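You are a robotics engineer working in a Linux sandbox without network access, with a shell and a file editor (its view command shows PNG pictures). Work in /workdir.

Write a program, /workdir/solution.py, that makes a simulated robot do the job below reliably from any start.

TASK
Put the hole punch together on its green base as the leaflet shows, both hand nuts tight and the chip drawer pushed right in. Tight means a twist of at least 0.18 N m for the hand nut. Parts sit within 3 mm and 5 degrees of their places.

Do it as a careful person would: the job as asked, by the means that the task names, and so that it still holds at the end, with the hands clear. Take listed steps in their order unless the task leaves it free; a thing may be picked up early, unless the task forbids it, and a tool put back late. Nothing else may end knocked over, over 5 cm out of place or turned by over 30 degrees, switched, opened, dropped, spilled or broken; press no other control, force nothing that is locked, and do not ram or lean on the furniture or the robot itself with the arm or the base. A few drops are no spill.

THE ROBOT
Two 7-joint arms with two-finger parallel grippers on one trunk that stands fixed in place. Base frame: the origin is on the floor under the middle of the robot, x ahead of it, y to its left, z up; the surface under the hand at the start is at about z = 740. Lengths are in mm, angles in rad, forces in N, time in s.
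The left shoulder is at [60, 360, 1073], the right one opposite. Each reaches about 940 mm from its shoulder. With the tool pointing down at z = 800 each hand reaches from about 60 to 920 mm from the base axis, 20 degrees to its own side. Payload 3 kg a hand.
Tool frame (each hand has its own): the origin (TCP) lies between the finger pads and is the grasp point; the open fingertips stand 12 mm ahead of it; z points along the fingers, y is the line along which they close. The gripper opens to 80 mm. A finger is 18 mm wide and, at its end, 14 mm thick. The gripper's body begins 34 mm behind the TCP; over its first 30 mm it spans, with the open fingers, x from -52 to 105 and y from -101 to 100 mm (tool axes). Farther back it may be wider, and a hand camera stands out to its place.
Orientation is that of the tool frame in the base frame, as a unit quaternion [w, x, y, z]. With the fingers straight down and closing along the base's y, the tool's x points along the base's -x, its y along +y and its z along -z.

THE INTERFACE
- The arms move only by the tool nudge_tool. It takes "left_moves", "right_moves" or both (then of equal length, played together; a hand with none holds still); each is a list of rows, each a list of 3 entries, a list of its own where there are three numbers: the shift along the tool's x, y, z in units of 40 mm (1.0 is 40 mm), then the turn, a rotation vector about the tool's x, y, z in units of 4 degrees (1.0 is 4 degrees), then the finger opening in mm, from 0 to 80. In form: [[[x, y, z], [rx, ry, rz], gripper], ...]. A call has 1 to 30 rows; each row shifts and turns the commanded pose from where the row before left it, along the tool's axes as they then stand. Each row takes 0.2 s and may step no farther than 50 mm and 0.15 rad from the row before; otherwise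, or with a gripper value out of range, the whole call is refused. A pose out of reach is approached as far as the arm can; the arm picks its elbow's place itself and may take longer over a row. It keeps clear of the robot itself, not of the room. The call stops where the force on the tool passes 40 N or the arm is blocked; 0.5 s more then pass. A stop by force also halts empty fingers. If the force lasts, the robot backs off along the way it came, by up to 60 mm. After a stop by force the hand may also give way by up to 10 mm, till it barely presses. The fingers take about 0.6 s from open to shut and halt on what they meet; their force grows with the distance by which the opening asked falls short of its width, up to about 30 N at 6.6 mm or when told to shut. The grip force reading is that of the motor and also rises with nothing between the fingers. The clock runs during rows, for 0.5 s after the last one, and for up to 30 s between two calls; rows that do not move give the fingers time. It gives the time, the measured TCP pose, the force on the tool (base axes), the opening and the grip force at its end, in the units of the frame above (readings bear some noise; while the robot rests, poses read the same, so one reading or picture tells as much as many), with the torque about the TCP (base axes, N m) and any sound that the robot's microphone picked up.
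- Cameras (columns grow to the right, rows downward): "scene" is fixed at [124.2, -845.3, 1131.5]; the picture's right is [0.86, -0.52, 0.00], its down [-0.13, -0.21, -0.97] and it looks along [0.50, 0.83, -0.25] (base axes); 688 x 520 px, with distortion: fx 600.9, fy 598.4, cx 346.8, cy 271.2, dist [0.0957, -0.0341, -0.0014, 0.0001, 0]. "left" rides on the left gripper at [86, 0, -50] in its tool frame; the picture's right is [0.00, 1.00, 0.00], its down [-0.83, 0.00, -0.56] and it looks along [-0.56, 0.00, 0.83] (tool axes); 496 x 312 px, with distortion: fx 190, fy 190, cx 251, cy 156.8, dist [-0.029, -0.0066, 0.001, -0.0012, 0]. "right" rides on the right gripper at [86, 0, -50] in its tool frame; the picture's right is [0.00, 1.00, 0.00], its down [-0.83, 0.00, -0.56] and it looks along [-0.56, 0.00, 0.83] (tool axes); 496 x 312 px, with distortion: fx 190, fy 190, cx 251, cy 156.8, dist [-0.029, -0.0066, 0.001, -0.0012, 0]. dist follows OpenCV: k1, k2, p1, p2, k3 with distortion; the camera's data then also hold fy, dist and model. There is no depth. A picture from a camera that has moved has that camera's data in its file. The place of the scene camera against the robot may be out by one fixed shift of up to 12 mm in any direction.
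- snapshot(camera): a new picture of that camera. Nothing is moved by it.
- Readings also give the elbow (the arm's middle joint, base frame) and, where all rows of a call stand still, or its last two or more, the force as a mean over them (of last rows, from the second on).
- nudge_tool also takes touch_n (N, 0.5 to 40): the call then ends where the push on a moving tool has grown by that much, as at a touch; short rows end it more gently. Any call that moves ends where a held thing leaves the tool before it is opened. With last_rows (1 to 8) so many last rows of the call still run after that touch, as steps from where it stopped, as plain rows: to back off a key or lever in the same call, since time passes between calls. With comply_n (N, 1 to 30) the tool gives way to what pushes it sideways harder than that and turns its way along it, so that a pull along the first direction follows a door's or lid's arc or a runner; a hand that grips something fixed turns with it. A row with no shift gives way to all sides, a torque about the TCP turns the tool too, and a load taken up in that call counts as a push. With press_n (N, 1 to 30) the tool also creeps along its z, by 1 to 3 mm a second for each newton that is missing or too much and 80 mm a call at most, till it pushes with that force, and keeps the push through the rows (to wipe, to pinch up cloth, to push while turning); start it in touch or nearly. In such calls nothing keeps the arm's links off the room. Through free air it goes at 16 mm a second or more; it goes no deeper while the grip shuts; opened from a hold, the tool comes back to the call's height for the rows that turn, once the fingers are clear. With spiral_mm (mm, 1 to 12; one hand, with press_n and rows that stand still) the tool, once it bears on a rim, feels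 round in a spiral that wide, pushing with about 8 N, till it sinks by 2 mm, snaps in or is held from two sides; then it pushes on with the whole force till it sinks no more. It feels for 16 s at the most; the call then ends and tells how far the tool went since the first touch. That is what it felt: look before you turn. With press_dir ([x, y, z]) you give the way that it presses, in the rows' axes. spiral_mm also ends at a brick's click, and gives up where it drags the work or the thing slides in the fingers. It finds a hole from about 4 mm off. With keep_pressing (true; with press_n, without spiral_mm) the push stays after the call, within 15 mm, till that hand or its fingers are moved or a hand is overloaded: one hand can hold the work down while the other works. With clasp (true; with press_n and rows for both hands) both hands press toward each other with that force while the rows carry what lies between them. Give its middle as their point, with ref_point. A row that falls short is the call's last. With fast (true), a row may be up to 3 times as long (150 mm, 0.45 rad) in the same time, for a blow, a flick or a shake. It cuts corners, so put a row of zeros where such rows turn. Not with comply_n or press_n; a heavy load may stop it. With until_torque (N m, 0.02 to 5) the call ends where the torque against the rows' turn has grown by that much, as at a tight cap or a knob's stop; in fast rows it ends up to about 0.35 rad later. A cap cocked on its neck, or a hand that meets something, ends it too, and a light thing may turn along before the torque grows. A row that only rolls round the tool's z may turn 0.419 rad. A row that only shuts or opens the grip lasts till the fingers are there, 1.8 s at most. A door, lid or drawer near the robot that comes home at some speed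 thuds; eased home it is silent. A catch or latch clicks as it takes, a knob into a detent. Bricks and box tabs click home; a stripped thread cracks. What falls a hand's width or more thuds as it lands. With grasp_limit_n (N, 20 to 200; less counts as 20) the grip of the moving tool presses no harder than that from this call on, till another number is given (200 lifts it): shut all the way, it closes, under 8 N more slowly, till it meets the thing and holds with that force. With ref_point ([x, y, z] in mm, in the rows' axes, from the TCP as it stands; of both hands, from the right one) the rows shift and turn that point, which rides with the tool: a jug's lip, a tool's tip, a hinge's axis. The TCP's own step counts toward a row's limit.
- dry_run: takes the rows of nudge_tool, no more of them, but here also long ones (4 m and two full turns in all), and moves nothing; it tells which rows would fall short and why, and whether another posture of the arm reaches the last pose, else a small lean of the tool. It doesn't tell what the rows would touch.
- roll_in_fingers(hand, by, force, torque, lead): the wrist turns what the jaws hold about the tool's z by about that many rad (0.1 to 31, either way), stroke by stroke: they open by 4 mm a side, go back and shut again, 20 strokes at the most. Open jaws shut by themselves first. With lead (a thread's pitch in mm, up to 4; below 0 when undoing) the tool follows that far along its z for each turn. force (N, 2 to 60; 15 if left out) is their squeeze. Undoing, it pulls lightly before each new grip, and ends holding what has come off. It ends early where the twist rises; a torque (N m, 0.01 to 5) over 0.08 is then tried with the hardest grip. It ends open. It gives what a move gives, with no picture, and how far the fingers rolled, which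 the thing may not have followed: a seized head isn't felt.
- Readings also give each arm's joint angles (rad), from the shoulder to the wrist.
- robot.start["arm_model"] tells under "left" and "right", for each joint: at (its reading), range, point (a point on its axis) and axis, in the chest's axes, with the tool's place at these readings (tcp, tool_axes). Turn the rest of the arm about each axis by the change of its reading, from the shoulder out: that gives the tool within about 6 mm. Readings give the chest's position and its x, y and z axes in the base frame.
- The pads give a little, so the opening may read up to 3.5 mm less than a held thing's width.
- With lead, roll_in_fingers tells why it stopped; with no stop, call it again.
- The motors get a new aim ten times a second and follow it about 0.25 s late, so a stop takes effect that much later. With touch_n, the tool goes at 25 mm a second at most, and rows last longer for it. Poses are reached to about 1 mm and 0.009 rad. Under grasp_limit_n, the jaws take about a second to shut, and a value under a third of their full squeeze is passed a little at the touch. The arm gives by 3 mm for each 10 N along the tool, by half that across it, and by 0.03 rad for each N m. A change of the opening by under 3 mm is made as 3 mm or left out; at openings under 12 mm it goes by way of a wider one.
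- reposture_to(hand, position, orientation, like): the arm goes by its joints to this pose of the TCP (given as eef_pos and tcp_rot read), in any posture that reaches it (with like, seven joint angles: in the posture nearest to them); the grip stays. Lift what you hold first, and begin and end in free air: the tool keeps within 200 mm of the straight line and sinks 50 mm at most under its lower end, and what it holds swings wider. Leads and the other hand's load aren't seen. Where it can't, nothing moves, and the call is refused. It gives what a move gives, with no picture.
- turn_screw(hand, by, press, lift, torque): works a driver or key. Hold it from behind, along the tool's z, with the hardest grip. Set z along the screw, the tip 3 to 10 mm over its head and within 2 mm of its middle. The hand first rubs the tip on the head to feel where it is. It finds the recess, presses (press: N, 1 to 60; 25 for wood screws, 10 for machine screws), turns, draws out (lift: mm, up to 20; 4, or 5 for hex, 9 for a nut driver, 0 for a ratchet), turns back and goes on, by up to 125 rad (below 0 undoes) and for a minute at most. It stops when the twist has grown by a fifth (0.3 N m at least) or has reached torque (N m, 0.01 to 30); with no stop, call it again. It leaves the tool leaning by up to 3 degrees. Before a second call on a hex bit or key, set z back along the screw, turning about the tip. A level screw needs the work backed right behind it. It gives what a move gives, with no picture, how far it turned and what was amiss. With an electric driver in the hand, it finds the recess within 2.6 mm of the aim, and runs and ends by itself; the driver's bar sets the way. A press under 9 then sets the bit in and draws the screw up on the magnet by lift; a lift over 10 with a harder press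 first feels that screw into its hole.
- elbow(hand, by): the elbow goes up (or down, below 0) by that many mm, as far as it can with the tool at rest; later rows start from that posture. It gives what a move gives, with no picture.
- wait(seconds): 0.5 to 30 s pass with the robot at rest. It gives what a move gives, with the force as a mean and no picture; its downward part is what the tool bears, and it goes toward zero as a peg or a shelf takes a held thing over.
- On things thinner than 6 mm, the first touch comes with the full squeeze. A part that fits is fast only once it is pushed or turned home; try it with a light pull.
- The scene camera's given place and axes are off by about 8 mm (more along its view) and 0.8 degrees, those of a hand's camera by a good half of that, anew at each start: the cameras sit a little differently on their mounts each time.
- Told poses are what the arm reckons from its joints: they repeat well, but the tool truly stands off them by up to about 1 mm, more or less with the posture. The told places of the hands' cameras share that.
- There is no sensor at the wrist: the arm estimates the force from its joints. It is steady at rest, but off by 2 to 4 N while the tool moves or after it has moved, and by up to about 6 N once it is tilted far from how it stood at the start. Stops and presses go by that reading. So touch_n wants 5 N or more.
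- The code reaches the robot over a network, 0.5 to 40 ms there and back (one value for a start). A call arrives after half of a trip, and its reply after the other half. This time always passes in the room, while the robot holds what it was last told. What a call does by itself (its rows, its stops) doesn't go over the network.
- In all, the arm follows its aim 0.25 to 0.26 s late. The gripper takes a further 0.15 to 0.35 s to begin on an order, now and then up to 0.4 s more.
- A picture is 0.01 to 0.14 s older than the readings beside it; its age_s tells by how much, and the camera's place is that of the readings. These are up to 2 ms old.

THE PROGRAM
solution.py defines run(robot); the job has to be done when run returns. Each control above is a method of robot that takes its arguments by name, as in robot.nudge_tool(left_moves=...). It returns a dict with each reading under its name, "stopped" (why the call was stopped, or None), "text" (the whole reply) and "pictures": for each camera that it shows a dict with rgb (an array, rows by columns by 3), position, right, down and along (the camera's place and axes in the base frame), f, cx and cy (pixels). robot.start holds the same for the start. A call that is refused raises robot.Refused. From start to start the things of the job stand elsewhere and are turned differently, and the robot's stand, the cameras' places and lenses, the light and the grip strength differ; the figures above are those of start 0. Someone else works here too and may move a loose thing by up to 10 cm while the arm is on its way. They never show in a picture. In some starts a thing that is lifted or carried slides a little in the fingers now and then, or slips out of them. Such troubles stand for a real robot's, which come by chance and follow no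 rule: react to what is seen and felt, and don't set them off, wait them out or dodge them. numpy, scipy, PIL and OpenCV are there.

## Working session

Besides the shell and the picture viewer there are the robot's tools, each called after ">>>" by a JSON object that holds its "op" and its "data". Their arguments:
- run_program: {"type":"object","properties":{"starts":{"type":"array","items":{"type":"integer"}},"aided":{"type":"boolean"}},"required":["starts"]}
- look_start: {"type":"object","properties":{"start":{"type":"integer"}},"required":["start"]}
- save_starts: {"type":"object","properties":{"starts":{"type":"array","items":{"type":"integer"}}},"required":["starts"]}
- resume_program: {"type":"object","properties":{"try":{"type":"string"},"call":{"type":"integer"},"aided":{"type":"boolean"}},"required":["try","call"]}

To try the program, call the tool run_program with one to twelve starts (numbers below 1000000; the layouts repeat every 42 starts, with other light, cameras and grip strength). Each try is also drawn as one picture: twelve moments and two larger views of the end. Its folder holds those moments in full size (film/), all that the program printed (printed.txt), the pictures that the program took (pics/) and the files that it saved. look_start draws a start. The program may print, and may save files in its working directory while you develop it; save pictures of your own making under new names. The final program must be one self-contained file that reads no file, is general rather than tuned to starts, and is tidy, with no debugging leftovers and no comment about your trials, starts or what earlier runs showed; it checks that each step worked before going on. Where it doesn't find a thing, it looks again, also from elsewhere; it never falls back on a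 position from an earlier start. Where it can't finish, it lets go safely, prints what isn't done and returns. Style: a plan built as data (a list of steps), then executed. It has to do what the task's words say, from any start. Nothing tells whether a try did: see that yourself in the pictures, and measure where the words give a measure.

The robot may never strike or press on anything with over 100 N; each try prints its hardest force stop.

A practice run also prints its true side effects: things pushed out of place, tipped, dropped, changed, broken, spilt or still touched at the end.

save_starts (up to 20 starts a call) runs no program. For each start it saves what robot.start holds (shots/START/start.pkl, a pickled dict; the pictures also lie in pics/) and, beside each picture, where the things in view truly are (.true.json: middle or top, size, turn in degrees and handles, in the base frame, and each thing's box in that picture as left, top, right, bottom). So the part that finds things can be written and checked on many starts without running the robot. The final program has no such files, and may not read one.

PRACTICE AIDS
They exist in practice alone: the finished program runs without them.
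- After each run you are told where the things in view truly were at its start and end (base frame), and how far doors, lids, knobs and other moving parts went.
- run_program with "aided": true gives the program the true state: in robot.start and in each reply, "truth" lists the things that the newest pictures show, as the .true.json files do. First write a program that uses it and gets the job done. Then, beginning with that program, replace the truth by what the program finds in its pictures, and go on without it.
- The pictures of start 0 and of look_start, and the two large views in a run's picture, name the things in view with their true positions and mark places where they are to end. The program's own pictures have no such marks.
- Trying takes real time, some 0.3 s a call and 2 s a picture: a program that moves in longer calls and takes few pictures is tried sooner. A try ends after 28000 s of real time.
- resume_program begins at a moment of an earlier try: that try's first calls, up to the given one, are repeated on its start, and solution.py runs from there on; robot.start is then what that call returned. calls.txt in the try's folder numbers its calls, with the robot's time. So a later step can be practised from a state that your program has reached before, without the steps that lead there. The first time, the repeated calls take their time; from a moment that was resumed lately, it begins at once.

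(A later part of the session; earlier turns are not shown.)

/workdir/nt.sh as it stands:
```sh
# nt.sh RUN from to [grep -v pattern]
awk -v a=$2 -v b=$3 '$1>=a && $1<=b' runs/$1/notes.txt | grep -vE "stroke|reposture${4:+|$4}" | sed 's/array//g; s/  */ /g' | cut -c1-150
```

```bash
cd /workdir && cat src/50_room.py src/55_plan.py; cat rec.py
```

```text
# ---------------------------------------------------------------- room to move

def skin(solids, pitch):
    """Points on the faces of these solids."""
    points = np.concatenate([solid.filling(pitch) for solid in solids])
    return points[Solids([(np.eye(4), solids)]).gaps(points) > -0.1]


BODY = skin([box((-21, 21), (-103, 103), (-47, -33)), box((-33, 33), (-103, 103), (-110, -47)),
             box((-54, -28), (-20, 20), (-83, -45)), box((77, 113), (-20, 20), (-86, -45)),
             box((30, 95), (-12, 12), (-135, -72)), rod(0, 0, 100, (-170, -110))], 7)
FINGER = skin([box((-9.5, 9.5), (0, 15.5), (-4, 12)), box((-10, 10), (0, 21), (-13, -4)),
               box((-11, 11), (0, 27), (-36, -13))], 2.5)
BALL = unit(skin([box((-1, 1), (-1, 1), (-1, 1))], 0.6))


def fingers(opening):
    finger = FINGER + Y * opening / 2
    return np.concatenate([finger, finger * [1, -1, 1]])


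def spread_over(poses, points):
    return points @ poses[:, :3, :3].transpose(0, 2, 1) + poses[:, None, :3, 3]


def forearms(arm, joints):
    """Points on the wrist and the forearm, for each posture."""
    points = arm.forward(joints)[1]
    elbow, wrist = points[:, None, 3], points[:, None, 5]
    return np.concatenate([wrist + share * (elbow - wrist) + radius * BALL
                           for share, radius in ((0, 80), (0.2, 75), (0.45, 60), (0.7, 60))], axis=1)


class Relief:
    """The height of what stands on the table, widened by each of the margins."""
    LOW, SIZE = np.array([200, -800]), np.array([1000, 1600])

    def __init__(self, things):
        self.tops = np.full((*self.SIZE, len(MARGINS)), TABLE, np.float32)
        for thing in things:
            corner, tops = thing.tops
            low, high = np.maximum(corner - self.LOW, 0), np.minimum(corner - self.LOW + tops.shape[:2], self.SIZE)
            if (high > low).all():
                window = self.tops[low[0]:high[0], low[1]:high[1]]
                skip = low - corner + self.LOW
                np.maximum(window, tops[skip[0]:, skip[1]:][:len(window), :window.shape[1]], out=window)

    def shortfall(self, points):
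        """For each set of points and each margin: how far the set would have to rise to be clear."""
        cells = (points[..., :2] - self.LOW + 0.5).astype(int).clip(0, self.SIZE - 1)
        return (self.tops[cells[..., 0], cells[..., 1]] - points[..., 2:].astype(np.float32)).max(axis=-2)

    def room(self, points):
        """For each set of points: how many of the margins it keeps."""
        return (self.shortfall(points) < 0).sum(axis=-1)

    def clearings(self, points):
        """For each set of points: its least level distance from anything that stands on the table."""
        free = ndimage.distance_transform_edt(self.tops[::4, ::4, 1] <= TABLE) * 4
        cells = ((points[..., :2] - self.LOW) / 4 + 0.5).astype(int).clip(0, np.array(free.shape) - 1)
        return free[cells[..., 0], cells[..., 1]].min(axis=-1)


def arch(start, end, points, relief, winding=0):
    """A path from start to end that takes the tool's points over everything in between."""
    line = np.array([start, *interpolate(start, end, 35, winding)])
    level = (line[:, 2, 3] + relief.shortfall(spread_over(line, points))[:, -1]).max() + 12
    line[:, 2, 3] = line[:, 2, 3].clip(level)
    return [*interpolate(start, line[0], 35), *line, line[-1], *interpolate(line[-1], end, 25), end]


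# ---------------------------------------------------------------- ways to take and give

@dataclass
class Grip:
    """A family of ways to hold a part that lies with a certain tilt.

    The pads' lowest corner reaches past the anchor by the bite. In each list the first is the best.
    Its use is to "fit" the part, to "lift" it to a better place only, or to "drag" it a little way.
    """
    kind: Kind
    tilt: float
    use: str
    anchors: list
    width: float
    bites: tuple
    yaws: tuple
    pitches: tuple = (0, 15, -15, 30, -30)
    cost: float = 0.0


def askew(yaws, *angles):
    return [yaw + side * angle for angle in angles for yaw in yaws for side in (-1, 1)]


ALONG, ACROSS = (90, 270), (0, 180)
GRIPS = [
    Grip(DIE, 0, "fit", [(x, 0, 6) for x in (0, 10, -10, 20, -20)], 44, (9, 4.7), ACROSS),
    Grip(DIE, 0, "drag", [(x, 0, 6) for x in (40, -40, 70, -70, 80, -80)], 44, (9, 4.7), ACROSS, (0, 15, -15)),
    Grip(SPACER, 0, "fit", [(0, 0, 5)], 20, (8, 3.9), (90,)),
    Grip(GUIDE, 0, "fit", [(0, 0, 18)], 44, (5.8,), ACROSS, (0,)),
    Grip(GUIDE, 0, "drag", [(x, 0, 18) for x in (75, -75)], 44, (5.8,), ACROSS, (0,)),
    Grip(NUT, 0, "fit", [(0, 0, 16)], 30, (10, 6, 3.5), (90,)),
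    Grip(NUT, 90, "lift", [(0, 0, 8)], 30, (10,), ALONG, (45, 35)),
    Grip(SPRING, 0, "fit", [(0, 0, 26)], 12, (12, 7), (90,)),
    Grip(SPRING, 0, "lift", [(0, y, 26) for y in (5, -5, 7.5, -7.5)], 12, (14, 7), (90,), cost=1),
    Grip(SPRING, 90, "fit", [(0, 0, 21), (0, 0, 5)], 12, (4.3, 3), ALONG, (35, 42, 28, 50)),
    Grip(SPRING, 90, "lift", [(0, 0, z) for z in (13, 21, 5, 27, -1)], 12, (4.3, 3), ALONG, (0, 15, -15, 30, -30, 45, -45)),
    Grip(SPRING, 90, "lift", [(x, 0, 13) for x in (0, 5, -5)], 26, (4.3, 3), ACROSS, (0,), cost=1),
    Grip(PIN, 0, "fit", [(0, 0, 49)], 14, (12, 7), (90,)),
    Grip(PIN, 90, "fit", [(0, 0, 44.5)], 14, (5.5, 4), ALONG, (35, 42, 28, 50, 21)),
    Grip(PIN, 90, "lift", [(0, 0, z) for z in (44.5, 40, 50)], 14, (5.5, 4, 2), ALONG),
    Grip(PIN, 90, "lift", [(0, 0, z) for z in (27, 20, 12)], 6, (3.6, 2.3, 1.2), ALONG, cost=1),
    Grip(PIN, 90, "lift", [(0, 0, 44.5)], 17, (5.5, 4), askew(ALONG, 18, 36), (0, 15, -15), cost=2),
    Grip(PIN, 90, "lift", [(x, 0, 24.5) for x in (0, 4, -4)], 50, (4.2, 3), ACROSS, (0, 15, -15), cost=3),
    Grip(PIN, 90, "lift", [(x, 0, 24.5) for x in (0, 3, -3)], 51, (4.2, 3), askew(ACROSS, 9, 18), (0, 15, -15), cost=4),
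    Grip(PIN, 90, "lift", [(x, 7, 44.5) for x in (0, 3, -3, 6, -6)], 9, (4,), ACROSS, (0, 10, -10), cost=3),
    Grip(PIN, 180, "lift", [(0, 0, 44.5)], 14, (3.5,), (90,), (42, -42)),
    Grip(BAR, 0, "fit", [(0, 0, 38)], 35, (20, 14), range(0, 360, 30)),
    Grip(DRAWER, 0, "fit", [(0, -33, 16), (0, -37, 16)], 24, (13.5,), ALONG),
]
TURNS = np.array([spin(Z, yaw) for yaw in range(0, 360, 15)])
PLAYS = {6.0: 0.0, 4.0: 0.8, 2.5: 2.5}
PLAYS_TO_LET_GO = {**PLAYS, 1.4: 3.5}
ROOM_COSTS = np.array([np.inf, 7, 3, 1, 0, 0])


@dataclass
class Hold:
    """Where the tool is in the frame of the part."""
    tool: np.ndarray
    width: float
    cost: float
    use: str


@dataclass
class Stance:
    """A hand at one end of a transfer; 'choice' tells which of the offered poses it is."""
    hand: Hand
    tool: np.ndarray
    joints: np.ndarray
    opening: float
    cost: float
    choice: int


@dataclass
class Transfer:
    thing: Thing
    hold: Hold
    take: Stance
    give: Stance
    goal: np.ndarray


def squared(thing):
    """The thing stood straight if it nearly is; a lying round thing is rolled until its x is level."""
    axis, pose = thing.pose[:3, 2], thing.pose
    if thing.tilt < (5 if thing.kind.round else 1.5):
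        pose = nudged(pose, np.r_[0, 0, 0, turn_vector(swing(axis, Z))], thing.kind.middle)
    elif thing.kind.round and 45 < thing.tilt < 135:
        across = unit(np.cross(Z, axis))
        pose = pose_of(pose[:3, 3], [across, np.cross(axis, across), axis])
    return Thing(thing.kind, pose, thing.support)


def rolls_of(thing):
    """The poses that are all the same to a round thing that stands."""
    return thing.pose @ TURNS if thing.kind.round and not 45 < thing.tilt < 135 else thing.pose[None]


def holds(thing, uses):
    tilt = 90 * round(thing.tilt / 90)
    upward = spin(X, -thing.tilt if tilt == 90 else tilt)
    own, found = Solids([(np.eye(4), thing.kind.solids)]), []
    for grip in (grip for grip in GRIPS if grip.kind is thing.kind and grip.tilt == tilt and grip.use in uses):
        for anchor, bite, yaw, pitch in itertools.product(grip.anchors, grip.bites, grip.yaws, grip.pitches):
            corner = 12 * np.cos(np.radians(pitch)) + 9.5 * abs(np.sin(np.radians(pitch)))
            tool = shift(*anchor) @ upward @ spin(Z, yaw) @ shift(z=corner - bite) @ spin(Y, pitch) @ DOWN
            cost = grip.anchors.index(anchor) / 2 + 2 * grip.bites.index(bite) + abs(pitch - grip.pitches[0]) / 12
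            if own.gaps(apply(tool, fingers(grip.width + 6))).min() > 0.4:
                found.append(Hold(tool, grip.width, grip.cost + cost, grip.use))
    return sorted(found, key=lambda hold: hold.cost)


def stances(hands, tools, width, relief, plays=PLAYS):
    """For each hand that can stand at one of these poses: its best stance. Where it has missed before costs more."""
    choices = np.flatnonzero(tools[:, 2, 2] < -0.42)
    room = np.full(len(choices), len(MARGINS))
    for points in (fingers(width), BODY):
        room = np.minimum(room, relief.room(spread_over(tools[choices], points)))
        choices, room = choices[room > 0], room[room > 0]
    costs = np.array([cost + ROOM_COSTS[np.minimum(room, relief.room(spread_over(tools[choices], fingers(width + 2 * play))))]
                      for play, cost in plays.items()])
    usable = np.isfinite(costs.min(axis=0))
    choices, costs, best = choices[usable], costs[:, usable], {}
    for hand in hands if len(choices) else ():
        joints, slack = hand.arm.postures(tools[choices])
        arms = forearms(hand.arm, joints)
        across = -np.sign(hand.arm.shoulder[1]) * arms[:, :len(BALL), 1].mean(axis=1)
        totals = costs.min(axis=0) + 9 * (0.5 - slack).clip(0) + (across / 100).clip(0) + 0.3 * np.abs(joints[:, 4])
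        for miss in hand.misses:
            totals += 4 * (np.abs(tools[choices] - miss) < [0.4, 0.4, 0.4, 12]).all(axis=(1, 2))
        totals[(slack < 0.08) | (across > 260) | (relief.room(arms) < len(MARGINS) - 1)] = np.inf
        i = totals.argmin()
        if np.isfinite(totals[i]):
            opening = width + 2 * list(plays)[costs[:, i].argmin()]
            best[hand] = Stance(hand, tools[choices[i]], joints[i], opening, totals[i], choices[i])
    return best


def letting_go(goals, kind, hold, height=0.0):
    """The tool's poses for leaving a part at these goals: high enough to keep the fingers off the ground."""
    tools = goals @ hold.tool
    ground = spread_over(goals, kind.points)[..., 2].min(axis=1)
    lowest = spread_over(tools, fingers(hold.width)[fingers(0)[:, 2] > 11])[..., 2].min(axis=1)
    tools[:, 2, 3] += np.maximum(height, ground + 1.2 - lowest)
    return tools


def transfer(hands, thing, goals, relief, uses, height=0.0):
    """The cheapest way to take the thing to one of the goals, if there is any."""
    thing, best = squared(thing), None
    poses = rolls_of(thing)
    for hold in holds(thing, uses):
        if hold.cost + 0.7 > cost_of(best):
            break
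        takes = stances(hands, poses @ hold.tool, hold.width, relief)
        if not takes:
            continue
        gives = stances(takes, letting_go(goals, thing.kind, hold, height), hold.width, relief, PLAYS_TO_LET_GO)
        ways = [Transfer(Thing(thing.kind, poses[takes[hand].choice]), hold, takes[hand], give, goals[give.choice])
                for hand, give in gives.items()]
        best = min([best, *ways], key=cost_of)
    return best


def cost_of(way):
    return way.hold.cost + way.take.cost + way.give.cost if way else 99.0


def likes_of(kind, seat):
    """The poses at which a part fills a seat."""
    flipped = [seat @ shift(z=26) @ spin(X, 180) @ TURNS] if kind is SPRING else []
    return np.concatenate([seat @ TURNS, *flipped]) if kind.round else seat[None]


def free_places(kind, tilt, base, relief):
    """Resting poses on bare table in front of the base and beside it, the most open and handy first."""
    rest = resting(kind, tilt, 0)
    rests = rest[None] if kind.round and not tilt else TURNS[::2] @ rest
    spots = apply(base.pose, np.mgrid[-300:301:25, -250:1:25, 0:1].reshape(3, -1).T)[:, :2]
    places = np.concatenate([shift(*spot) @ rests for spot in spots])
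    clearings = relief.clearings(spread_over(places, kind.core[:60]))
    merits = np.minimum(clearings, 55) - 0.15 * np.linalg.norm(places[:, :2, 3] - [480, 0], axis=1)
    order = np.argsort(-merits)
    return places[order[clearings[order] > 20]]


def lift_aside(hands, thing, tilt, base, relief, onward):
    """A transfer to a free place, and its cost together with that of going onward from there."""
    places = free_places(thing.kind, tilt, base, relief)
    best, upright = (np.inf, None), thing.kind.round and not tilt
    for _ in range(6):
        way = len(places) and transfer(hands, thing, likes_of(thing.kind, places[0]) if upright else places[:30],
                                       relief, ("fit", "lift"))
        if not way:
            break
        later = onward(Thing(thing.kind, way.goal))
        best = min(best, (cost_of(way) + later, way), key=lambda pair: pair[0])
        if later < 3.5:
            break
        turned = np.linalg.norm(turn_vector(places @ inverse(way.goal)), axis=1) > 40
        places = places[(np.linalg.norm(places[:, :3, 3] - way.goal[:3, 3], axis=1) > 90) | turned & (not upright)]
    return best


def drag_aside(hands, thing, relief, onward):
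    """A short level shift of the thing, and its cost together with that of going onward from there."""
    best = np.inf, None
    for x, y in ((0, 25), (0, -25), (0, 45), (0, -45), (60, 0), (-60, 0)):
        passed = np.array([thing.pose @ shift(x * share, y * share) for share in (0.3, 0.65, 1)])
        if relief.room(spread_over(passed, thing.kind.points) + 3 * Z).min() > 0:
            way = transfer(hands, thing, passed[-1:], relief, ("drag",))
            if way:
                best = min(best, (cost_of(way) + onward(Thing(thing.kind, way.goal)) + 3, way), key=lambda pair: pair[0])
    return best


import pickle as _pk, time as _tm, traceback as _tb
np.set_printoptions(precision=1,suppress=True,linewidth=200,legacy='1.25')
_NF=[]; _R=[]
def note(*a):
    if not _NF: _NF.append(open('notes.txt','w'))
    print('%d'%(len(_R[0].log)-1) if _R else '',*a,file=_NF[0],flush=True)
_NAMES={'spacer':'brass spacer','spring':'return spring','pin':'punch pin'}
def truth(hand,kind,pose,goal):
    if not _R: return
    T=[t for n,k,r in _R[0].log[-2:] for t in r.get('truth',[]) if t['name']==_NAMES.get(kind.name,kind.name)]
    m=apply(pose,kind.middle)
    if T:
        t=min(T[::-1],key=lambda t:np.linalg.norm(t['centre']-m)); note('  TRUE',t['centre'],'est',m,'yaw',t['yaw'],'tilt',t['tilt'])
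class _Rec:
    def __init__(s,r): s.r=r; s.start=r.start; s.Refused=r.Refused; s.log=[('start',{},s._pack(r.start))]; s.t=_tm.time()
    def _pack(s,r):
        r=dict(r)
        if 'pictures' in r: r['pictures']={c:{**p,'rgb':cv2.imencode('.png',p['rgb'])[1]} for c,p in r['pictures'].items()}
        return r
    def __getattr__(s,n):
        def f(**k):
            t=_tm.time()
            try: r=getattr(s.r,n)(**k)
            except s.Refused as e: note('REFUSED',n,str(e)[:200]); s.log.append((n,k,{'refused':str(e)})); raise
            s.log.append((n,k,{**s._pack(r),'real':_tm.time()-t}))
            x=[l for l in r['text'].split('\n') if 'sound' in l or 'hear' in l]
            if x: note('SOUND',*x)
            return r
        return f
_J=[]
_init=Job.__init__
def _jinit(s,*a): _init(s,*a); _J.append(s)
Job.__init__=_jinit
_run=run
def run(robot):
    r=_Rec(robot); _R.append(r)
    try: _run(r)
    except Exception: note(_tb.format_exc()); print('CRASH')
    finally:
        _pk.dump(r.log,open('log.pkl','wb'))
        if _J: _pk.dump({h.side:(h.offset,h.mount,h.table_tint) for h in _J[0].hands},open('cal.pkl','wb'))
        note('END real %.0f s, in calls %.0f s'%(_tm.time()-r.t,sum(l[2].get('real',0) for l in r.log)))
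_KINDS={k.name:k for k in STOCK}; _KINDS['base']=BASE
def dump_state(job,number):
    st=dict(number=number,cal={h.side:(h.offset,h.mount,h.table_tint,h.opening) for h in job.hands},
      things=[(t.kind.name,t.pose,t in job.seated,None if t.kind.name in _KINDS else [(s.pose,s.half,s.round,s.colour) for s in t.kind.solids]) for t in job.things])
    _pk.dump(st,open('state_%d.pkl'%(len(_R[0].log)-1),'wb'))
def load_state(job):
    if '_STATE' not in globals(): return 0
    import base64; st=_pk.loads(base64.b64decode(_STATE))
    for h in job.hands:
        h.offset,h.mount,h.table_tint,h.opening=st['cal'][h.side]; h.read(h.robot.start)
    for n,p,seated,so in st['things']:
        t=Thing(_KINDS.get(n) or Kind(n,[Solid(*s) for s in so],pitch=30),p); job.things.append(t)
        if seated: job.seated.append(t)
        if n=='base': job.base=t
    return st['number']
_hinit=Hand.__init__
def _h2(s,robot,side):
    if side not in robot.start['pictures']: robot.start['pictures'][side]=robot.r.snapshot(camera=side)['pictures'][side]
    _hinit(s,robot,side)
Hand.__init__=_h2
```

```bash
cd /workdir && for r in 27 1; do echo == $r; grep -E "STEP|MOVE|found|LOST|get rid|UNFINISHED|look_|SOUND|feel|no longer" runs/031_start$r/notes.txt | sed 's/array//g; s/  */ /g' | grep -vE "^3[0-9]  ?found" | cut -c1-170; done
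```

```text
== 27
0 STEP find the base and the parts
34 STEP lay the die plate over the studs
34 MOVE die plate fit left [588.9 257.2 750.7] -> [579.6 99.7 768. ] w 44 49.0 56.0 cost 3 4 0
52 STEP drop a spacer on each stud
52 MOVE spacer fit right [ 557.6 -161.1 758.5] -> [591.5 21.7 774. ] w 20 32.0 32.0 cost 0 1 0
68 MOVE spacer fit left [ 513.8 -161. 758.5] -> [591.6 177.7 774. ] w 20 32.0 32.0 cost 0 2 0
85 STEP move parts away that the punch would shut in
85 MOVE pin fit right [ 706.9 -169.8 745.3] -> [425.7 -63. 742.7] w 14 26.0 26.0 cost 0 0 0
98 MOVE pin lift left [407.1 -74. 739.9] -> [391.7 -29. 742.7] w 9 21.0 21.0 cost 3 0 0
103 look_around [407.1 -74. 739.9]
108 STEP set the guide block on the spacers
108 MOVE guide block fit left [592.7 383.3 780.2] -> [ 329.4 -150.2 740. ] w 44 56.0 56.0 cost 0 0 1
121 MOVE guide block fit left [ 328.7 -149.4 775. ] -> [579.6 99.7 779. ] w 44 56.0 56.0 cost 0 1 0
138 STEP start a hand nut on each stud
138 MOVE hand nut fit right [ 601.6 -161. 756. ] -> [591.5 21.7 804. ] w 30 42.0 42.0 cost 0 0 0
154 MOVE hand nut fit right [ 636.1 -283.4 748. ] -> [591.6 177.7 804. ] w 30 42.0 42.0 cost 0 0 1
168 STEP turn both hand nuts tight
305 STEP stand a spring in each counterbore
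305 MOVE spring fit left [665.3 -35.6 752.9] -> [569.5 83.7 793. ] w 12 24.0 24.0 cost 0 0 0
319 MOVE spring fit left [670.3 1.7 752.9] -> [569.6 115.7 793. ] w 12 24.0 24.0 cost 0 0 0
333 MOVE spring fit right [488.2 5.9 752.9] -> [569.5 51.7 793. ] w 12 24.0 24.0 cost 1 0 3
348 MOVE spring fit left [ 586.5 -213.8 752.9] -> [569.6 147.7 793. ] w 12 24.0 20.0 cost 1 1 4
363 feel 9.1 [-0.1 1.7 -9.1] [0.5 2.5 1.9] it sank and bears again, or is held from two sides; the comm
370 STEP put a pin through each spring
370 MOVE pin fit right [386.9 49.9 745.3] -> [569.5 83.7 779. ] w 14 26.0 26.0 cost 1 1 0
389 MOVE pin fit right [444.7 120.4 745.2] -> [569.6 115.7 779. ] w 14 26.0 26.0 cost 1 1 0
407 MOVE pin fit left [404.9 -76.3 745.3] -> [569.6 147.7 779. ] w 14 26.0 26.0 cost 0 1 0
424 get rid
436 MOVE pin fit left [451.6 -2.1 745.3] -> [569.6 147.7 779. ] w 14 26.0 26.0 cost 0 0 1
452 UNFINISHED a pin lies where it can't be taken
== 1
0 STEP find the base and the parts
34 STEP lay the die plate over the studs
34 MOVE die plate drag left [708.7 246.5 751. ] -> [708.4 271.5 748. ] w 44 56.0 56.0 cost 1 0 0
45 MOVE die plate fit left [707.7 270.8 751.1] -> [680.1 99.5 768. ] w 44 56.0 56.0 cost 2 0 0
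61 STEP drop a spacer on each stud
61 MOVE spacer fit right [ 658.5 -161.2 758.4] -> [692.1 21.5 774. ] w 20 32.0 32.0 cost 0 1 0
76 MOVE spacer fit left [ 614.2 -162. 758.6] -> [692.1 177.5 774. ] w 20 32.0 32.0 cost 0 2 0
85 LOST spacer [ 614.9 -161.8 807.3] 0.0 stopped in row 3 (left hand): the held thing left the tool; the commanded pose i
86 look_around [ 614.5 -162.3 850. ]
94 found spacer 1 (0, 8, 16) (([ 614., -162., 758.]), 0.26)
94 MOVE spacer fit left [ 614.2 -161.8 758.5] -> [692.1 177.5 774. ] w 20 32.0 32.0 cost 0 2 0
111 STEP move parts away that the punch would shut in
111 MOVE pin lift right [795.6 -19.2 745.3] -> [530.1 -26. 742.7] w 17 29.0 29.0 cost 2 4 0
125 MOVE pin lift left [756.9 38.9 745.3] -> [501.3 87.2 742.7] w 6 18.0 18.0 cost 1 0 0
137 STEP set the guide block on the spacers
137 MOVE guide block fit left [664.7 409. 775.1] -> [680.1 99.5 779. ] w 44 56.0 56.0 cost 0 0 0
153 STEP start a hand nut on each stud
153 MOVE hand nut fit right [ 656.5 -228.3 747.9] -> [692.1 21.5 804. ] w 30 42.0 42.0 cost 0 0 0
170 MOVE hand nut fit right [ 894.6 -234. 748. ] -> [692.1 177.5 804. ] w 30 42.0 42.0 cost 4 0 2
182 feel 8.4 [-1. 0. -8.4] [-1.2 1. 2.4] it sank and bears again, or is held from two sides; the com
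185 STEP turn both hand nuts tight
326 STEP stand a spring in each counterbore
326 MOVE spring fit left [420.4 -64.5 752.7] -> [670.1 83.5 793. ] w 12 24.0 24.0 cost 0 0 0
340 MOVE spring fit right [ 661.4 -284.5 752.9] -> [670.1 115.5 793. ] w 12 24.0 24.0 cost 0 0 1
353 MOVE spring fit right [ 533.1 -126. 752.8] -> [670.1 51.5 793. ] w 12 24.0 24.0 cost 3 0 1
367 MOVE spring fit left [ 412.6 -168.4 752.8] -> [670.1 147.5 793. ] w 12 24.0 24.0 cost 3 1 1
390 STEP put a pin through each spring
390 MOVE pin fit right [533.5 -50. 745.3] -> [670.1 115.5 779. ] w 14 26.0 26.0 cost 1 0 0
409 MOVE pin fit left [481.7 12.8 745.2] -> [670.1 83.5 779. ] w 14 26.0 26.0 cost 1 1 0
426 get rid
442 found spring 1 (0, 8)
442 found spring 1 (28, 34, 57) (([671., 78., 802.]), 0.31)
442 UNFINISHED a spring lies where it can't be taken
```

```bash
cd /workdir && sh nt.sh 031_start27 85 108 xxx; echo ...; sh nt.sh 031_start27 407 452 "sits spring"; echo; echo == 1;  sh nt.sh 031_start1 409 442 xxx
```

```text
85 sits spacer 0.55 [590.8 177.7 776.5] [-0.8 0. -0. ] tilt 0
85 TRUE [592.0, 178.0, 776.0] est [591.6 177.7 776.5] yaw -106.0 tilt 0
85 STEP move parts away that the punch would shut in
85 MOVE pin fit right [ 706.9 -169.8 745.3] -> [425.7 -63. 742.7] w 14 26.0 26.0 cost 0 0 0
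89 refit pin 0.37 [ 706.9 -170.2 745.3] [-0. -0.3 0. ] tilt 84
91 at grip [-0.8 0.2 -0.1] 
92 width 12.7 [2.5 1. 1.9]
98 refit pin 0.38 [407.1 -74. 739.9] [ 1.6 0.8 -5.5] tilt 84
98 TRUE [405.0, -76.0, 745.0] est [407.1 -74. 739.9] yaw -57.0 tilt 84
98 MOVE pin lift left [407.1 -74. 739.9] -> [391.7 -29. 742.7] w 9 21.0 21.0 cost 3 0 0
103 refit pin 0.35 [404.9 -76.2 745.3] [-2.2 -2.2 5.4] tilt 84
103 look_around [407.1 -74. 739.9]
104 travel True [ 381.2 480.9 1076.5] [ 380. 480. 1080.]
108 refit spring 0.63 [488.2 5.9 752.9] [ 0.2 -0.3 0.1] tilt 0
108 refit pin 0.35 [386.9 49.9 745.3] [ 0.2 -0.1 0. ] tilt 84
108 refit pin 0.29 [404.9 -76.3 745.3] [-2.2 -2.4 5.4] tilt 84
108 STEP set the guide block on the spacers
108 MOVE guide block fit left [592.7 383.3 780.2] -> [ 329.4 -150.2 740. ] w 44 56.0 56.0 cost 0 0 1
...
407 sits pin 0.18 [569.8 115.4 803.9] [ 0.2 -0.3 0.2] tilt 0
407 TRUE [570.0, 116.0, 804.0] est [569.6 115.7 803.6] yaw -163.0 tilt 0
407 MOVE pin fit left [404.9 -76.3 745.3] -> [569.6 147.7 779. ] w 14 26.0 26.0 cost 0 1 0
410 refit pin 0.34 [404.6 -75.7 745.3] [-0.4 0.6 0. ] tilt 84
412 at grip [ 0.5 -0.2 0.2] 
413 width 12.7 [0.3 0.9 1.8]
418 in hand 0.20 [1.5 0.5 1.8] [-0.5 0. 0.5]
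418 correction 0.43 [ 0.3 -1.2 -0.4]
418 off [ 1.8 -1.8 1.4] 0.6
420 in hand 0.23 [ 3. -0.2 1.7] [ 0.3 1.1 -0.4]
420 correction 0.34 [ 0.2 -0.8 -0.1]
420 off [ 0.8 -0.7 1.5] 1.7
422 off [-0. -0.6 -0.1] 0.3
422 TRUE [571.0, 146.0, 851.0] est [569.7 147.5 847.6] yaw 15.0 tilt 2
423 insert 8.0 of 34.0 [ 1.7 -1.4 -8. ] [ 1.2 0.8 -1.4] the force on the tool changed by as much as was asked; the c
424 get rid
430 refit pin 0.31 [451.6 -2.1 745.3] [-3.5 -1. -0.7] tilt 84
430 TRUE [452.0, -2.0, 745.0] est [451.6 -2.1 745.3] yaw -60.0 tilt 84
436 sits pin 0.24 [569.8 82.9 803.8] [ 0.2 -0.8 0.2] tilt 1
436 sits pin 0.26 [569. 115.6 803.7] [-0.6 -0.1 0.1] tilt 0
436 MOVE pin fit left [451.6 -2.1 745.3] -> [569.6 147.7 779. ] w 14 26.0 26.0 cost 0 0 1
438 refit pin 0.33 [451.8 -1.8 745.3] [0.2 0.4 0. ] tilt 84
440 at grip [-0.3 -0.8 0.4] 
441 width 12.7 [0.6 0. 0.7]
446 in hand 0.19 [0.4 0.8 0.5] [-0.8 0. 0.7]
446 correction 0.53 [ 0.2 -0.9 -0.2]
446 off [ 0.6 -0.6 -0.2] 1.0
448 in hand 0.19 [0.4 0.7 0.5] [-0.7 0. 0.6]
448 correction 0.55 [ 0.2 -0.8 -0.1]
448 off [-0.3 -0.6 -0.4] 0.1
448 TRUE [571.0, 147.0, 849.0] est [570. 147.4 847.9] yaw 46.0 tilt 0
449 insert 34.1 of 34.0 [ 1. -0.5 -34.1] [ 0.8 1.1 -0.3] 
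452 sits pin 0.28 [569.5 148.2 803.7] [-0.1 0.5 0.1] tilt 1
452 TRUE [571.0, 148.0, 804.0] est [569.6 147.7 803.6] yaw 45.0 tilt 0
452 UNFINISHED a pin lies where it can't be taken

== 1
409 sits pin 0.12 [670.1 115.8 803. ] [ 0. 0.3 -0.7] tilt 0
409 TRUE [670.0, 116.0, 804.0] est [670.1 115.5 803.6] yaw 126.0 tilt 0
409 MOVE pin fit left [481.7 12.8 745.2] -> [670.1 83.5 779. ] w 14 26.0 26.0 cost 1 1 0
414 refit pin 0.44 [482.1 13.2 745.3] [0.5 0.4 0.1] tilt 84
416 at grip [ 0.1 0. -0.2] 
417 width 12.7 [1.3 1.7 1.9]
422 in hand 0.18 [ 0.4 -0.3 0.4] [ 0.3 -0. -0.2]
422 correction 0.46 [ 0.3 -1.5 -1. ]
422 off [-0.2 -1.8 -2.1] 0.1
424 in hand 0.16 [ 0.3 -0.2 0.4] [ 0.1 -0. -0.1]
424 correction 0.45 [ 0.1 -1.6 -0.9]
424 off [ 0. 0.2 -0.2] 0.1
424 TRUE [670.0, 81.0, 847.0] est [670.1 81.7 847. ] yaw 15.0 tilt 0
425 insert 18.7 of 34.0 [ 0.6 0.3 -18.7] [ 2.3 -0.5 -0.6] the force on the tool changed by as much as was asked; the c
426 get rid
432 refit pin 0.42 [503.4 -0.7 745.3] [-1.6 -0.8 -0.1] tilt 84
432 TRUE [504.0, 0.0, 745.0] est [503.4 -0.7 745.3] yaw 93.0 tilt 84
436 sits spring 0.02 [670.1 82.3 805.4] [-0.1 -1.2 -0.6] tilt 0
436 sits spring 0.34 [670. 116. 806.] [-0.1 0.5 -0. ] tilt 0
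436 sits spring 0.56 [670.1 51.8 806.5] [0. 0.4 0.5] tilt 0
436 sits spring 0.63 [669.9 146.7 806.6] [-0.2 -0.8 0.6] tilt 1
436 sits pin 0.32 [670.3 115.3 803.8] [ 0.2 -0.2 0.1] tilt 0
442 sits spring 0.02 [671.4 83.4 807.3] [ 1.3 -0. 1.3] tilt 1
442 refit press bar 0.24 [577.7 126.5 758.9] [0.1 0.3 0.1] tilt 0
442 refit pin 0.20 [479.6 97.9 745.3] [-0. -0. -0.3] tilt 84
442 sits spring 0.02 [671.4 83.4 807.3] [ 1.3 -0. 1.3] tilt 1
442 found spring 1 (0, 8)
442 found spring 1 (28, 34, 57) (([671., 78., 802.]), 0.31)
442 UNFINISHED a spring lies where it can't be taken
```

```bash
cd /workdir && for r in 41 5; do echo == $r; grep -E "STEP|MOVE|found|LOST|get rid|UNFINISHED|look_|SOUND|feel|no longer" runs/031_start$r/notes.txt | sed 's/array//g; s/  */ /g' | grep -vE "^3[0-9]  ?found" | cut -c1-150 | awk '/STEP stand a spring/{f=1} f||/aside|lift|drag|LOST/'; done
```

```text
== 41
79 MOVE spring lift left [731.6 25.1 752.9] -> [479.8 -0.4 739.9] w 12 24.0 24.0 cost 2 1 0
90 MOVE pin lift right [814. -12.2 745.3] -> [508.6 61.8 742.7] w 50 58.0 62.0 cost 4 3 0
110 LOST pin [545.8 126.7 795.1] 0.0 stopped in row 5 (left hand): the held thing left the tool; the commanded pose i
117 MOVE pin lift left [733.6 151.3 745.3] -> [417.5 -29.1 742.7] w 9 21.0 21.0 cost 4 3 0
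121 MOVE pin lift left [566.2 115.7 745.4] -> [408.5 -38.1 742.7] w 14 26.0 26.0 cost 0 0 0
131 MOVE pin lift left [566.3 116.4 745.4] -> [408.5 -38.1 742.7] w 14 26.0 26.0 cost 0 0 0
515 STEP stand a spring in each counterbore
515 MOVE spring fit left [587.8 181.5 752.9] -> [669.9 83.3 793. ] w 12 24.0 24.0 cost 0 0 0
529 MOVE spring fit left [480.4 1.6 752.9] -> [670. 115.3 793. ] w 12 24.0 24.0 cost 0 0 0
543 MOVE spring fit left [517.2 124.7 752.9] -> [670. 147.3 793. ] w 12 24.0 24.0 cost 3 0 1
557 MOVE spring fit right [556.5 -73.9 752.8] -> [669.9 51.3 793. ] w 12 24.0 20.0 cost 1 0 4
571 feel 6.5 [-0.5 -0.5 -6.5] [5.5 1.6 7.1] 
579 get rid
590 MOVE spring fit left [430.9 100.2 752.9] -> [669.9 51.3 793. ] w 12 24.0 20.0 cost 1 0 4
608 STEP put a pin through each spring
608 MOVE pin fit right [ 755.4 -400.7 749.7] -> [670. 115.3 779. ] w 14 26.0 26.0 cost 0 0 0
621 get rid
634 MOVE pin fit right [478.6 -0.3 745.3] -> [669.9 83.3 779. ] w 14 26.0 26.0 cost 1 0 0
647 feel 45.8 [ 1.6 -0.8 -45.8] [3.6 1.9 4.9] 
648 get rid
659 MOVE pin fit left [530.4 52.2 745.3] -> [669.9 83.3 779. ] w 14 26.0 26.0 cost 1 0 1
667 LOST pin [ 510. 137. 1013.1] 0.0 stopped (left hand): the held thing left the tool; the commanded pose is now the
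668 look_around [ 509.2 136.1 1055.2]
674 found pin 1 (0, 8) (([595., 190., 745.]), 0.35)
674 MOVE pin fit right [432.5 -47.1 745.3] -> [670. 115.3 779. ] w 14 26.0 26.0 cost 1 0 0
682 SOUND heard: thud
682 LOST pin [466.9 -42.8 875.2] 0.0 stopped in row 6 (right hand): the held thing left the tool; the commanded pose 
683 look_around [466.7 -43.1 918. ]
687 found pin 1 (0, 8) (([480., -69., 745.]), 0.45)
687 MOVE pin fit right [480. -68.6 745.3] -> [670. 115.3 779. ] w 14 26.0 26.0 cost 1 0 0
699 feel 43.1 [ -0.9 3.2 -43.1] [-1.4 1. 1.6] it sank and bears again, or is held from two sides; the com
702 MOVE pin fit left [484.6 -0.8 745.3] -> [669.9 83.3 779. ] w 14 26.0 26.0 cost 1 0 0
717 feel 45.4 [ -2.1 -0.4 -45.4] [ 0.1 -0.8 2.4] it sank and bears again, or is held from two sides; the comm
720 MOVE pin fit left [594.6 190. 745.3] -> [670. 147.3 779. ] w 14 26.0 26.0 cost 0 0 0
736 MOVE press bar fit left [783.1 112.6 758.9] -> [485.6 -22. 740. ] w 35 47.0 47.0 cost 0 0 0
748 MOVE pin lift left [735.5 150.9 745.3] -> [505.4 74.5 742.7] w 9 21.0 21.0 cost 5 1 0
751 no longer clear
751 UNFINISHED a pin lies where it can't be taken
== 5
85 MOVE spring lift left [732.1 146.3 753. ] -> [454.8 0.3 739.9] w 12 24.0 24.0 cost 2 1 0
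97 MOVE pin lift left [763.7 36.9 745.5] -> [455. 75.8 742.7] w 50 62.0 62.0 cost 3 1 0
110 MOVE pin lift right [792.5 -84.8 745.4] -> [ 475.9 -112.4 742.7] w 6 18.0 18.0 cost 2 1 0
409 STEP stand a spring in each counterbore
409 MOVE spring fit left [505.2 -54.5 752.7] -> [669.9 34.1 793. ] w 12 24.0 24.0 cost 0 0 0
418 SOUND heard: thud
418 LOST spring [665.4 31.6 872.8] 0.0 stopped in row 9 (left hand): the held thing left the tool; the commanded pose i
419 look_around [665.8 31.5 914.5]
426 found spring 1 (0, 8) (([628., 12., 753.]), 0.56)
426 MOVE spring fit left [455.4 1.6 752.9] -> [669.9 34.1 793. ] w 12 24.0 24.0 cost 0 0 0
440 MOVE spring fit left [623.9 -59.4 752.9] -> [669.9 66.1 793. ] w 12 24.0 24.0 cost 0 1 0
457 MOVE spring fit left [789.9 49.9 752.9] -> [670. 98.1 793. ] w 12 24.0 24.0 cost 3 0 1
472 MOVE spring lift right [628.3 11.5 752.9] -> [479.8 -24.7 739.9] w 12 24.0 24.0 cost 4 3 0
486 MOVE spring fit right [480. -24. 752.9] -> [669.8 2.1 793. ] w 12 24.0 24.0 cost 3 0 1
493 LOST spring [546.3 -14.8 871. ] 0.0 stopped in row 6 (right hand): the held thing left the tool; the commanded pose 
494 look_around [546.7 -14.7 913. ]
498 found spring 1 (0, 8) (([470., -40., 746.]), 0.39)
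498 MOVE spring fit left [470.2 -40.2 746. ] -> [669.8 2.1 793. ] w 12 24.0 14.8 cost 1 0 5
517 STEP put a pin through each spring
517 MOVE pin fit right [ 804.3 -186. 745.3] -> [669.9 34.1 779. ] w 14 26.0 26.0 cost 1 0 0
536 get rid
538 LOST pin [525.5 -49.4 779.8] 0.0 stopped in row 20 (right hand): the held thing left the tool; the commanded pose
538 look_around [525.5 -49.4 779.8]
542 found pin 1 (0, 8) (([503., -50., 745.]), 0.33)
547 MOVE pin fit right [503.1 -50.3 745.3] -> [669.9 66.1 779. ] w 14 26.0 26.0 cost 1 0 0
562 get rid
575 MOVE pin fit left [507.8 -50. 745.3] -> [669.9 34.1 779. ] w 14 26.0 26.0 cost 1 0 1
591 MOVE pin fit right [ 521.3 -260.8 745.4] -> [669.9 66.1 779. ] w 14 26.0 26.0 cost 1 0 0
607 feel 45.1 [ 1.2 0. -45.1] [-0.4 -2.1 4.6] it sank and bears again, or is held from two sides; the com
610 MOVE pin fit left [457.2 101.1 745.3] -> [670. 98.1 779. ] w 14 26.0 26.0 cost 0 0 0
626 MOVE pin fit left [ 454.2 -122.5 745.3] -> [669.8 2.1 779. ] w 14 26.0 26.0 cost 1 2 2
645 look_around [668.5 1.3 813.2]
655 found pin 1 (0, 8) (([841., 14., 772.]), 0.1)
655 found pin 1 (28, 34, 57) (([680., 94., 800.]), 0.2)
655 UNFINISHED a pin lies where it can't be taken
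```

```bash
cd /workdir && for r in 6 9 10 27 29 41 1 2 5; do echo == $r; awk '/STEP put a pin/{f=1} /STEP slip/{f=0} f' runs/031_start$r/notes.txt | grep -E "MOVE|in hand|correction|insert|feel|TRUE|LOST" | sed 's/array//g; s/  */ /g; s/\[ /[/g' | awk '/MOVE/{printf "\n%s %s %s %s", $1,$5,$12,$13; next} /in hand/{h=$4" "$5" "$6" "$7} /correction/{c=$4" "$5" "$6} /TRUE/{t=$3$4$5" "$7" "$8" "$9" t"$13} /insert/{printf " | hand %s corr %s T %s -> %s", h,c,t,$3} /feel/{printf " feel %s %s %s", $3,$4,$5} /LOST/{printf " LOST"}'; echo; done
```

```text
== 6

365 left 779. ] | hand 0.16 [0.7 0.3 0.8] corr [-0.1 0.3 -0.1] T [570.0,33.0,848.0] [569.3 34.6 847.6] t0 -> 34.2
382 right 779. ] | hand 0.36 [0.2 -0.3 0.3] corr [-0.3 0.5 -0.1] T [570.0,67.0,847.0] [569.4 67. 846.9] t0 -> 33.8
399 left 779. ] | hand 0.18 [0. 0.4 -0.1] corr [0. -0.4 -0.5] T [570.0,96.0,848.0] [569.3 97.8 847. ttilt -> 5.4
430 left 779. ] | hand 0.25 [0.3 0.6 0.3] corr [0.1 0.1 -0.3] T [571.0,97.0,848.0] [569.6 98.9 847.3] t0 -> 34.2
446 right 779. ] | hand 0.18 [0.4 0.2 0.4] corr [-0. 0.5 -0.3] T [570.0,3.0,847.0] [569.3 2.6 847.2] t1 -> 34.0
== 9

430 right 779. ] | hand 0.13 [0.6 -1.4 0.6] corr [-0.2 -0.4 -0.2] T [671.0,67.0,848.0] [670.5 64.9 848. ttilt -> 33.1
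447 left 779. ] | hand 0.18 [0.3 0.9 0.3] corr [-0.3 -0. -0.1] T [670.0,32.0,848.0] [670.3 33.8 847.2] t0 -> 34.1
466 right 779. ] | hand 0.18 [-0.1 0.3 -0.1] corr [-0.3 0.2 -0.7] T [670.0,3.0,848.0] [670.2 2.2 847.4] t1 -> 30.6 feel 44.9 [-1.6 2.2
486 left 779. ] | hand 0.19 [1.2 -0.3 1.3] corr [-0.1 -1.3 -0.5] T [670.0,95.0,848.0] [669.9 96.2 847. ttilt -> 31.5 feel 50.7 [0.5 -0.2
510 left 779. ] | hand 0.17 [0.5 -0.3 0.6] corr [-0.2 -0.3 -0.6] T [671.0,96.0,848.0] [670.6 97.1 847.1] t1 -> 34.3
== 10

356 right 779. ] | hand 0.17 [0.1 -0.3 0.1] corr [-0.3 -0.3 -0.6] T [570.0,66.0,848.0] [569.4 66.2 847.5] t1 -> 32.6
384 left 779. ] | hand 0.20 [-0.7 0.7 -0.7] corr [0.2 -0.9 -0.1] T [570.0,32.0,848.0] [569.8 33.6 848.4] t1 -> 34.8
400 right 779. ] | hand 0.22 [1.3 -0.4 1.2] corr [0.3 -0.3 -0.9] T [571.0,3.0,849.0] [569.9 2.5 846.8] t1 -> 33.6
417 left 779. ] | hand 0.19 [0.4 0.7 0.5] corr [0.5 -1.7 -0.6] T [570.0,96.0,847.0] [569.7 96.8 847. ttilt -> 31.0 feel 46.4 [-1.4 1.7
445 left 779. ] | hand 0.37 [0.5 -0.9 0.5] corr [0.6 -1. -0.7] T [571.0,97.0,847.0] [569.5 98.1 846.6] t0 -> 34.3
== 27

370 right 779. ] | hand 0.21 [1.4 -0.3 1.4] corr [0.3 -0.8 -0.4] T [571.0,83.0,850.0] [569.8 83. 847.8] t1 -> 33.9
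389 right 779. ] | hand 0.31 [0.7 0.8 0.7] corr [0.3 -0.3 -0.3] T [570.0,116.0,848.0] [569.6 115.6 847.7] t0 -> 33.7
407 left 779. ] | hand 0.23 [3. -0.2 1.7] corr [0.2 -0.8 -0.1] T [571.0,146.0,851.0] [569.7 147.5 847.6] t2 -> 8.0
436 left 779. ] | hand 0.19 [0.4 0.7 0.5] corr [0.2 -0.8 -0.1] T [571.0,147.0,849.0] [570. 147.4 847.9] t0 -> 34.1
== 29

361 right 779. ] | hand 0.16 [0.3 0. 0.3] corr [0. 1.5 -0.1] T [570.0,-32.0,848.0] [569.6 -32.7 847.8] t1 -> 30.7 feel 44.2 [-0.5 -0.1
377 left 779. ] | hand 0.14 [-0.4 -0.3 -0.4] corr [0.1 -0.3 -0.3] T [570.0,-68.0,847.0] [569.9 -67.1 846.8] t1 -> 34.5
392 left 779. ] | hand 0.15 [0.9 -0.7 1. corr [0.2 -0.5 -0.3] T [570.0,-3.0,848.0] [570.1 -3.1 847.5] t1 -> 33.8
410 right 779. ] | hand 0.20 [1.1 -0.1 1.3] corr [0.3 0.4 -0.6] T [571.0,-98.0,848.0] [570.6 -98.4 846.3] t1 -> 33.4
== 41

608 right 779. ] | hand 0.13 [-0.2 0. -0.2] corr [-0.1 -0.4 -0.8] T [677.0,117.0,849.0] [670.2 114.9 846.7] t0 -> 24.9
634 right 779. ] | hand 0.20 [-1.2 -0.7 -1.3] corr [0. -0.3 -1. T [669.0,84.0,848.0] [670. 83.4 846.6] t0 -> 30.7 feel 45.8 [1.6 -0.8
659 left 779. ] LOST
674 right 779. ] LOST
687 right 779. ] | hand 0.17 [0.8 -0.1 0.9] corr [0. 1.4 -1.2] T [670.0,117.0,852.0] [670. 117. 846.5] t0 -> 30.2 feel 43.1 [-0.9 3.2
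702 left 779. ] | hand 0.17 [0.4 0. 0.4] corr [0.1 -1.3 -0.7] T [669.0,81.0,847.0] [669.6 81.6 846.8] t0 -> 30.7 feel 45.4 [-2.1 -0.4
720 left 779. ] | hand 0.19 [0.5 -0.5 0.5] corr [0.2 -1.1 -0.4] T [670.0,146.0,848.0] [670.2 146.8 847.3] t0 -> 34.1
736 fit -22. 740.
748 left 742.7] w
== 1

390 right 779. ] | hand 0.14 [-0.7 -0.5 -0.8] corr [-0.1 0.8 -0.9] T [670.0,116.0,848.0] [669.8 116.3 847.4] t1 -> 33.0
409 left 779. ] | hand 0.16 [0.3 -0.2 0.4] corr [0.1 -1.6 -0.9] T [670.0,81.0,847.0] [670.1 81.7 847. ttilt -> 18.7
== 2

398 left 779. ] | hand 0.13 [-0.2 -0.1 -0.2] corr [-0. -0.7 -0.5] T [671.0,-17.0,848.0] [669.7 -17.2 846.8] t2 -> 31.2 feel 45.0 [2.7 1.
418 right 779. ] | hand 0.18 [-0.1 -0.9 -0. corr [-0.2 1.6 -0.1] T [670.0,17.0,847.0] [669.5 16.7 847.4] t0 -> 30.0 feel 43.5 [-0.3 0.5
444 right 779. ] | hand 0.23 [0.8 0.1 0.9] corr [-0.2 0.7 -0.6] T [669.0,-47.0,848.0] [669.2 -47.3 846.6] t1 -> 33.2
458 left 779. ] | hand 0.23 [1.6 0.8 1.6] corr [-0.2 -0.7 -0.3] T [669.0,45.0,849.0] [669.4 46.4 847. ttilt -> 35.0
== 5

517 right 779. ] | hand 0.16 [0.2 1.6 0.2] corr [-1.3 -0.9 0.1] T [669.0,32.0,849.0] [668.1 32.7 847.8] t3 -> 5.4 LOST
547 right 779. ] | hand 0.28 [3.1 1.2 1. corr [-1.1 -0.6 -0.1] T [670.0,65.0,851.0] [668.8 65.6 847.6] t4 -> 8.0
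575 left 779. ] | hand 0.12 [1. -0.8 1. corr [-1.2 -0.3 -0.3] T [670.0,33.0,848.0] [668.5 33.7 847.4] t1 -> 35.3
591 right 779. ] | hand 0.19 [0.1 1.3 0.2] corr [-0.7 1.5 -0.1] T [670.0,68.0,848.0] [669.1 67.6 847.8] t0 -> 30.7 feel 45.1 [1.2 0.
610 left 779. ] | hand 0.15 [1.5 0.1 1.4] corr [-0.8 -1.3 -0.1] T [669.0,96.0,849.0] [669.1 96.5 848. ttilt -> 34.7
626 left 779. ] | hand 0.22 [1.2 0.1 1.3] corr [-0.5 -0.2 -0.4] T [672.0,2.0,851.0] [669.7 2. 847.6] t1 -> 34.4
```

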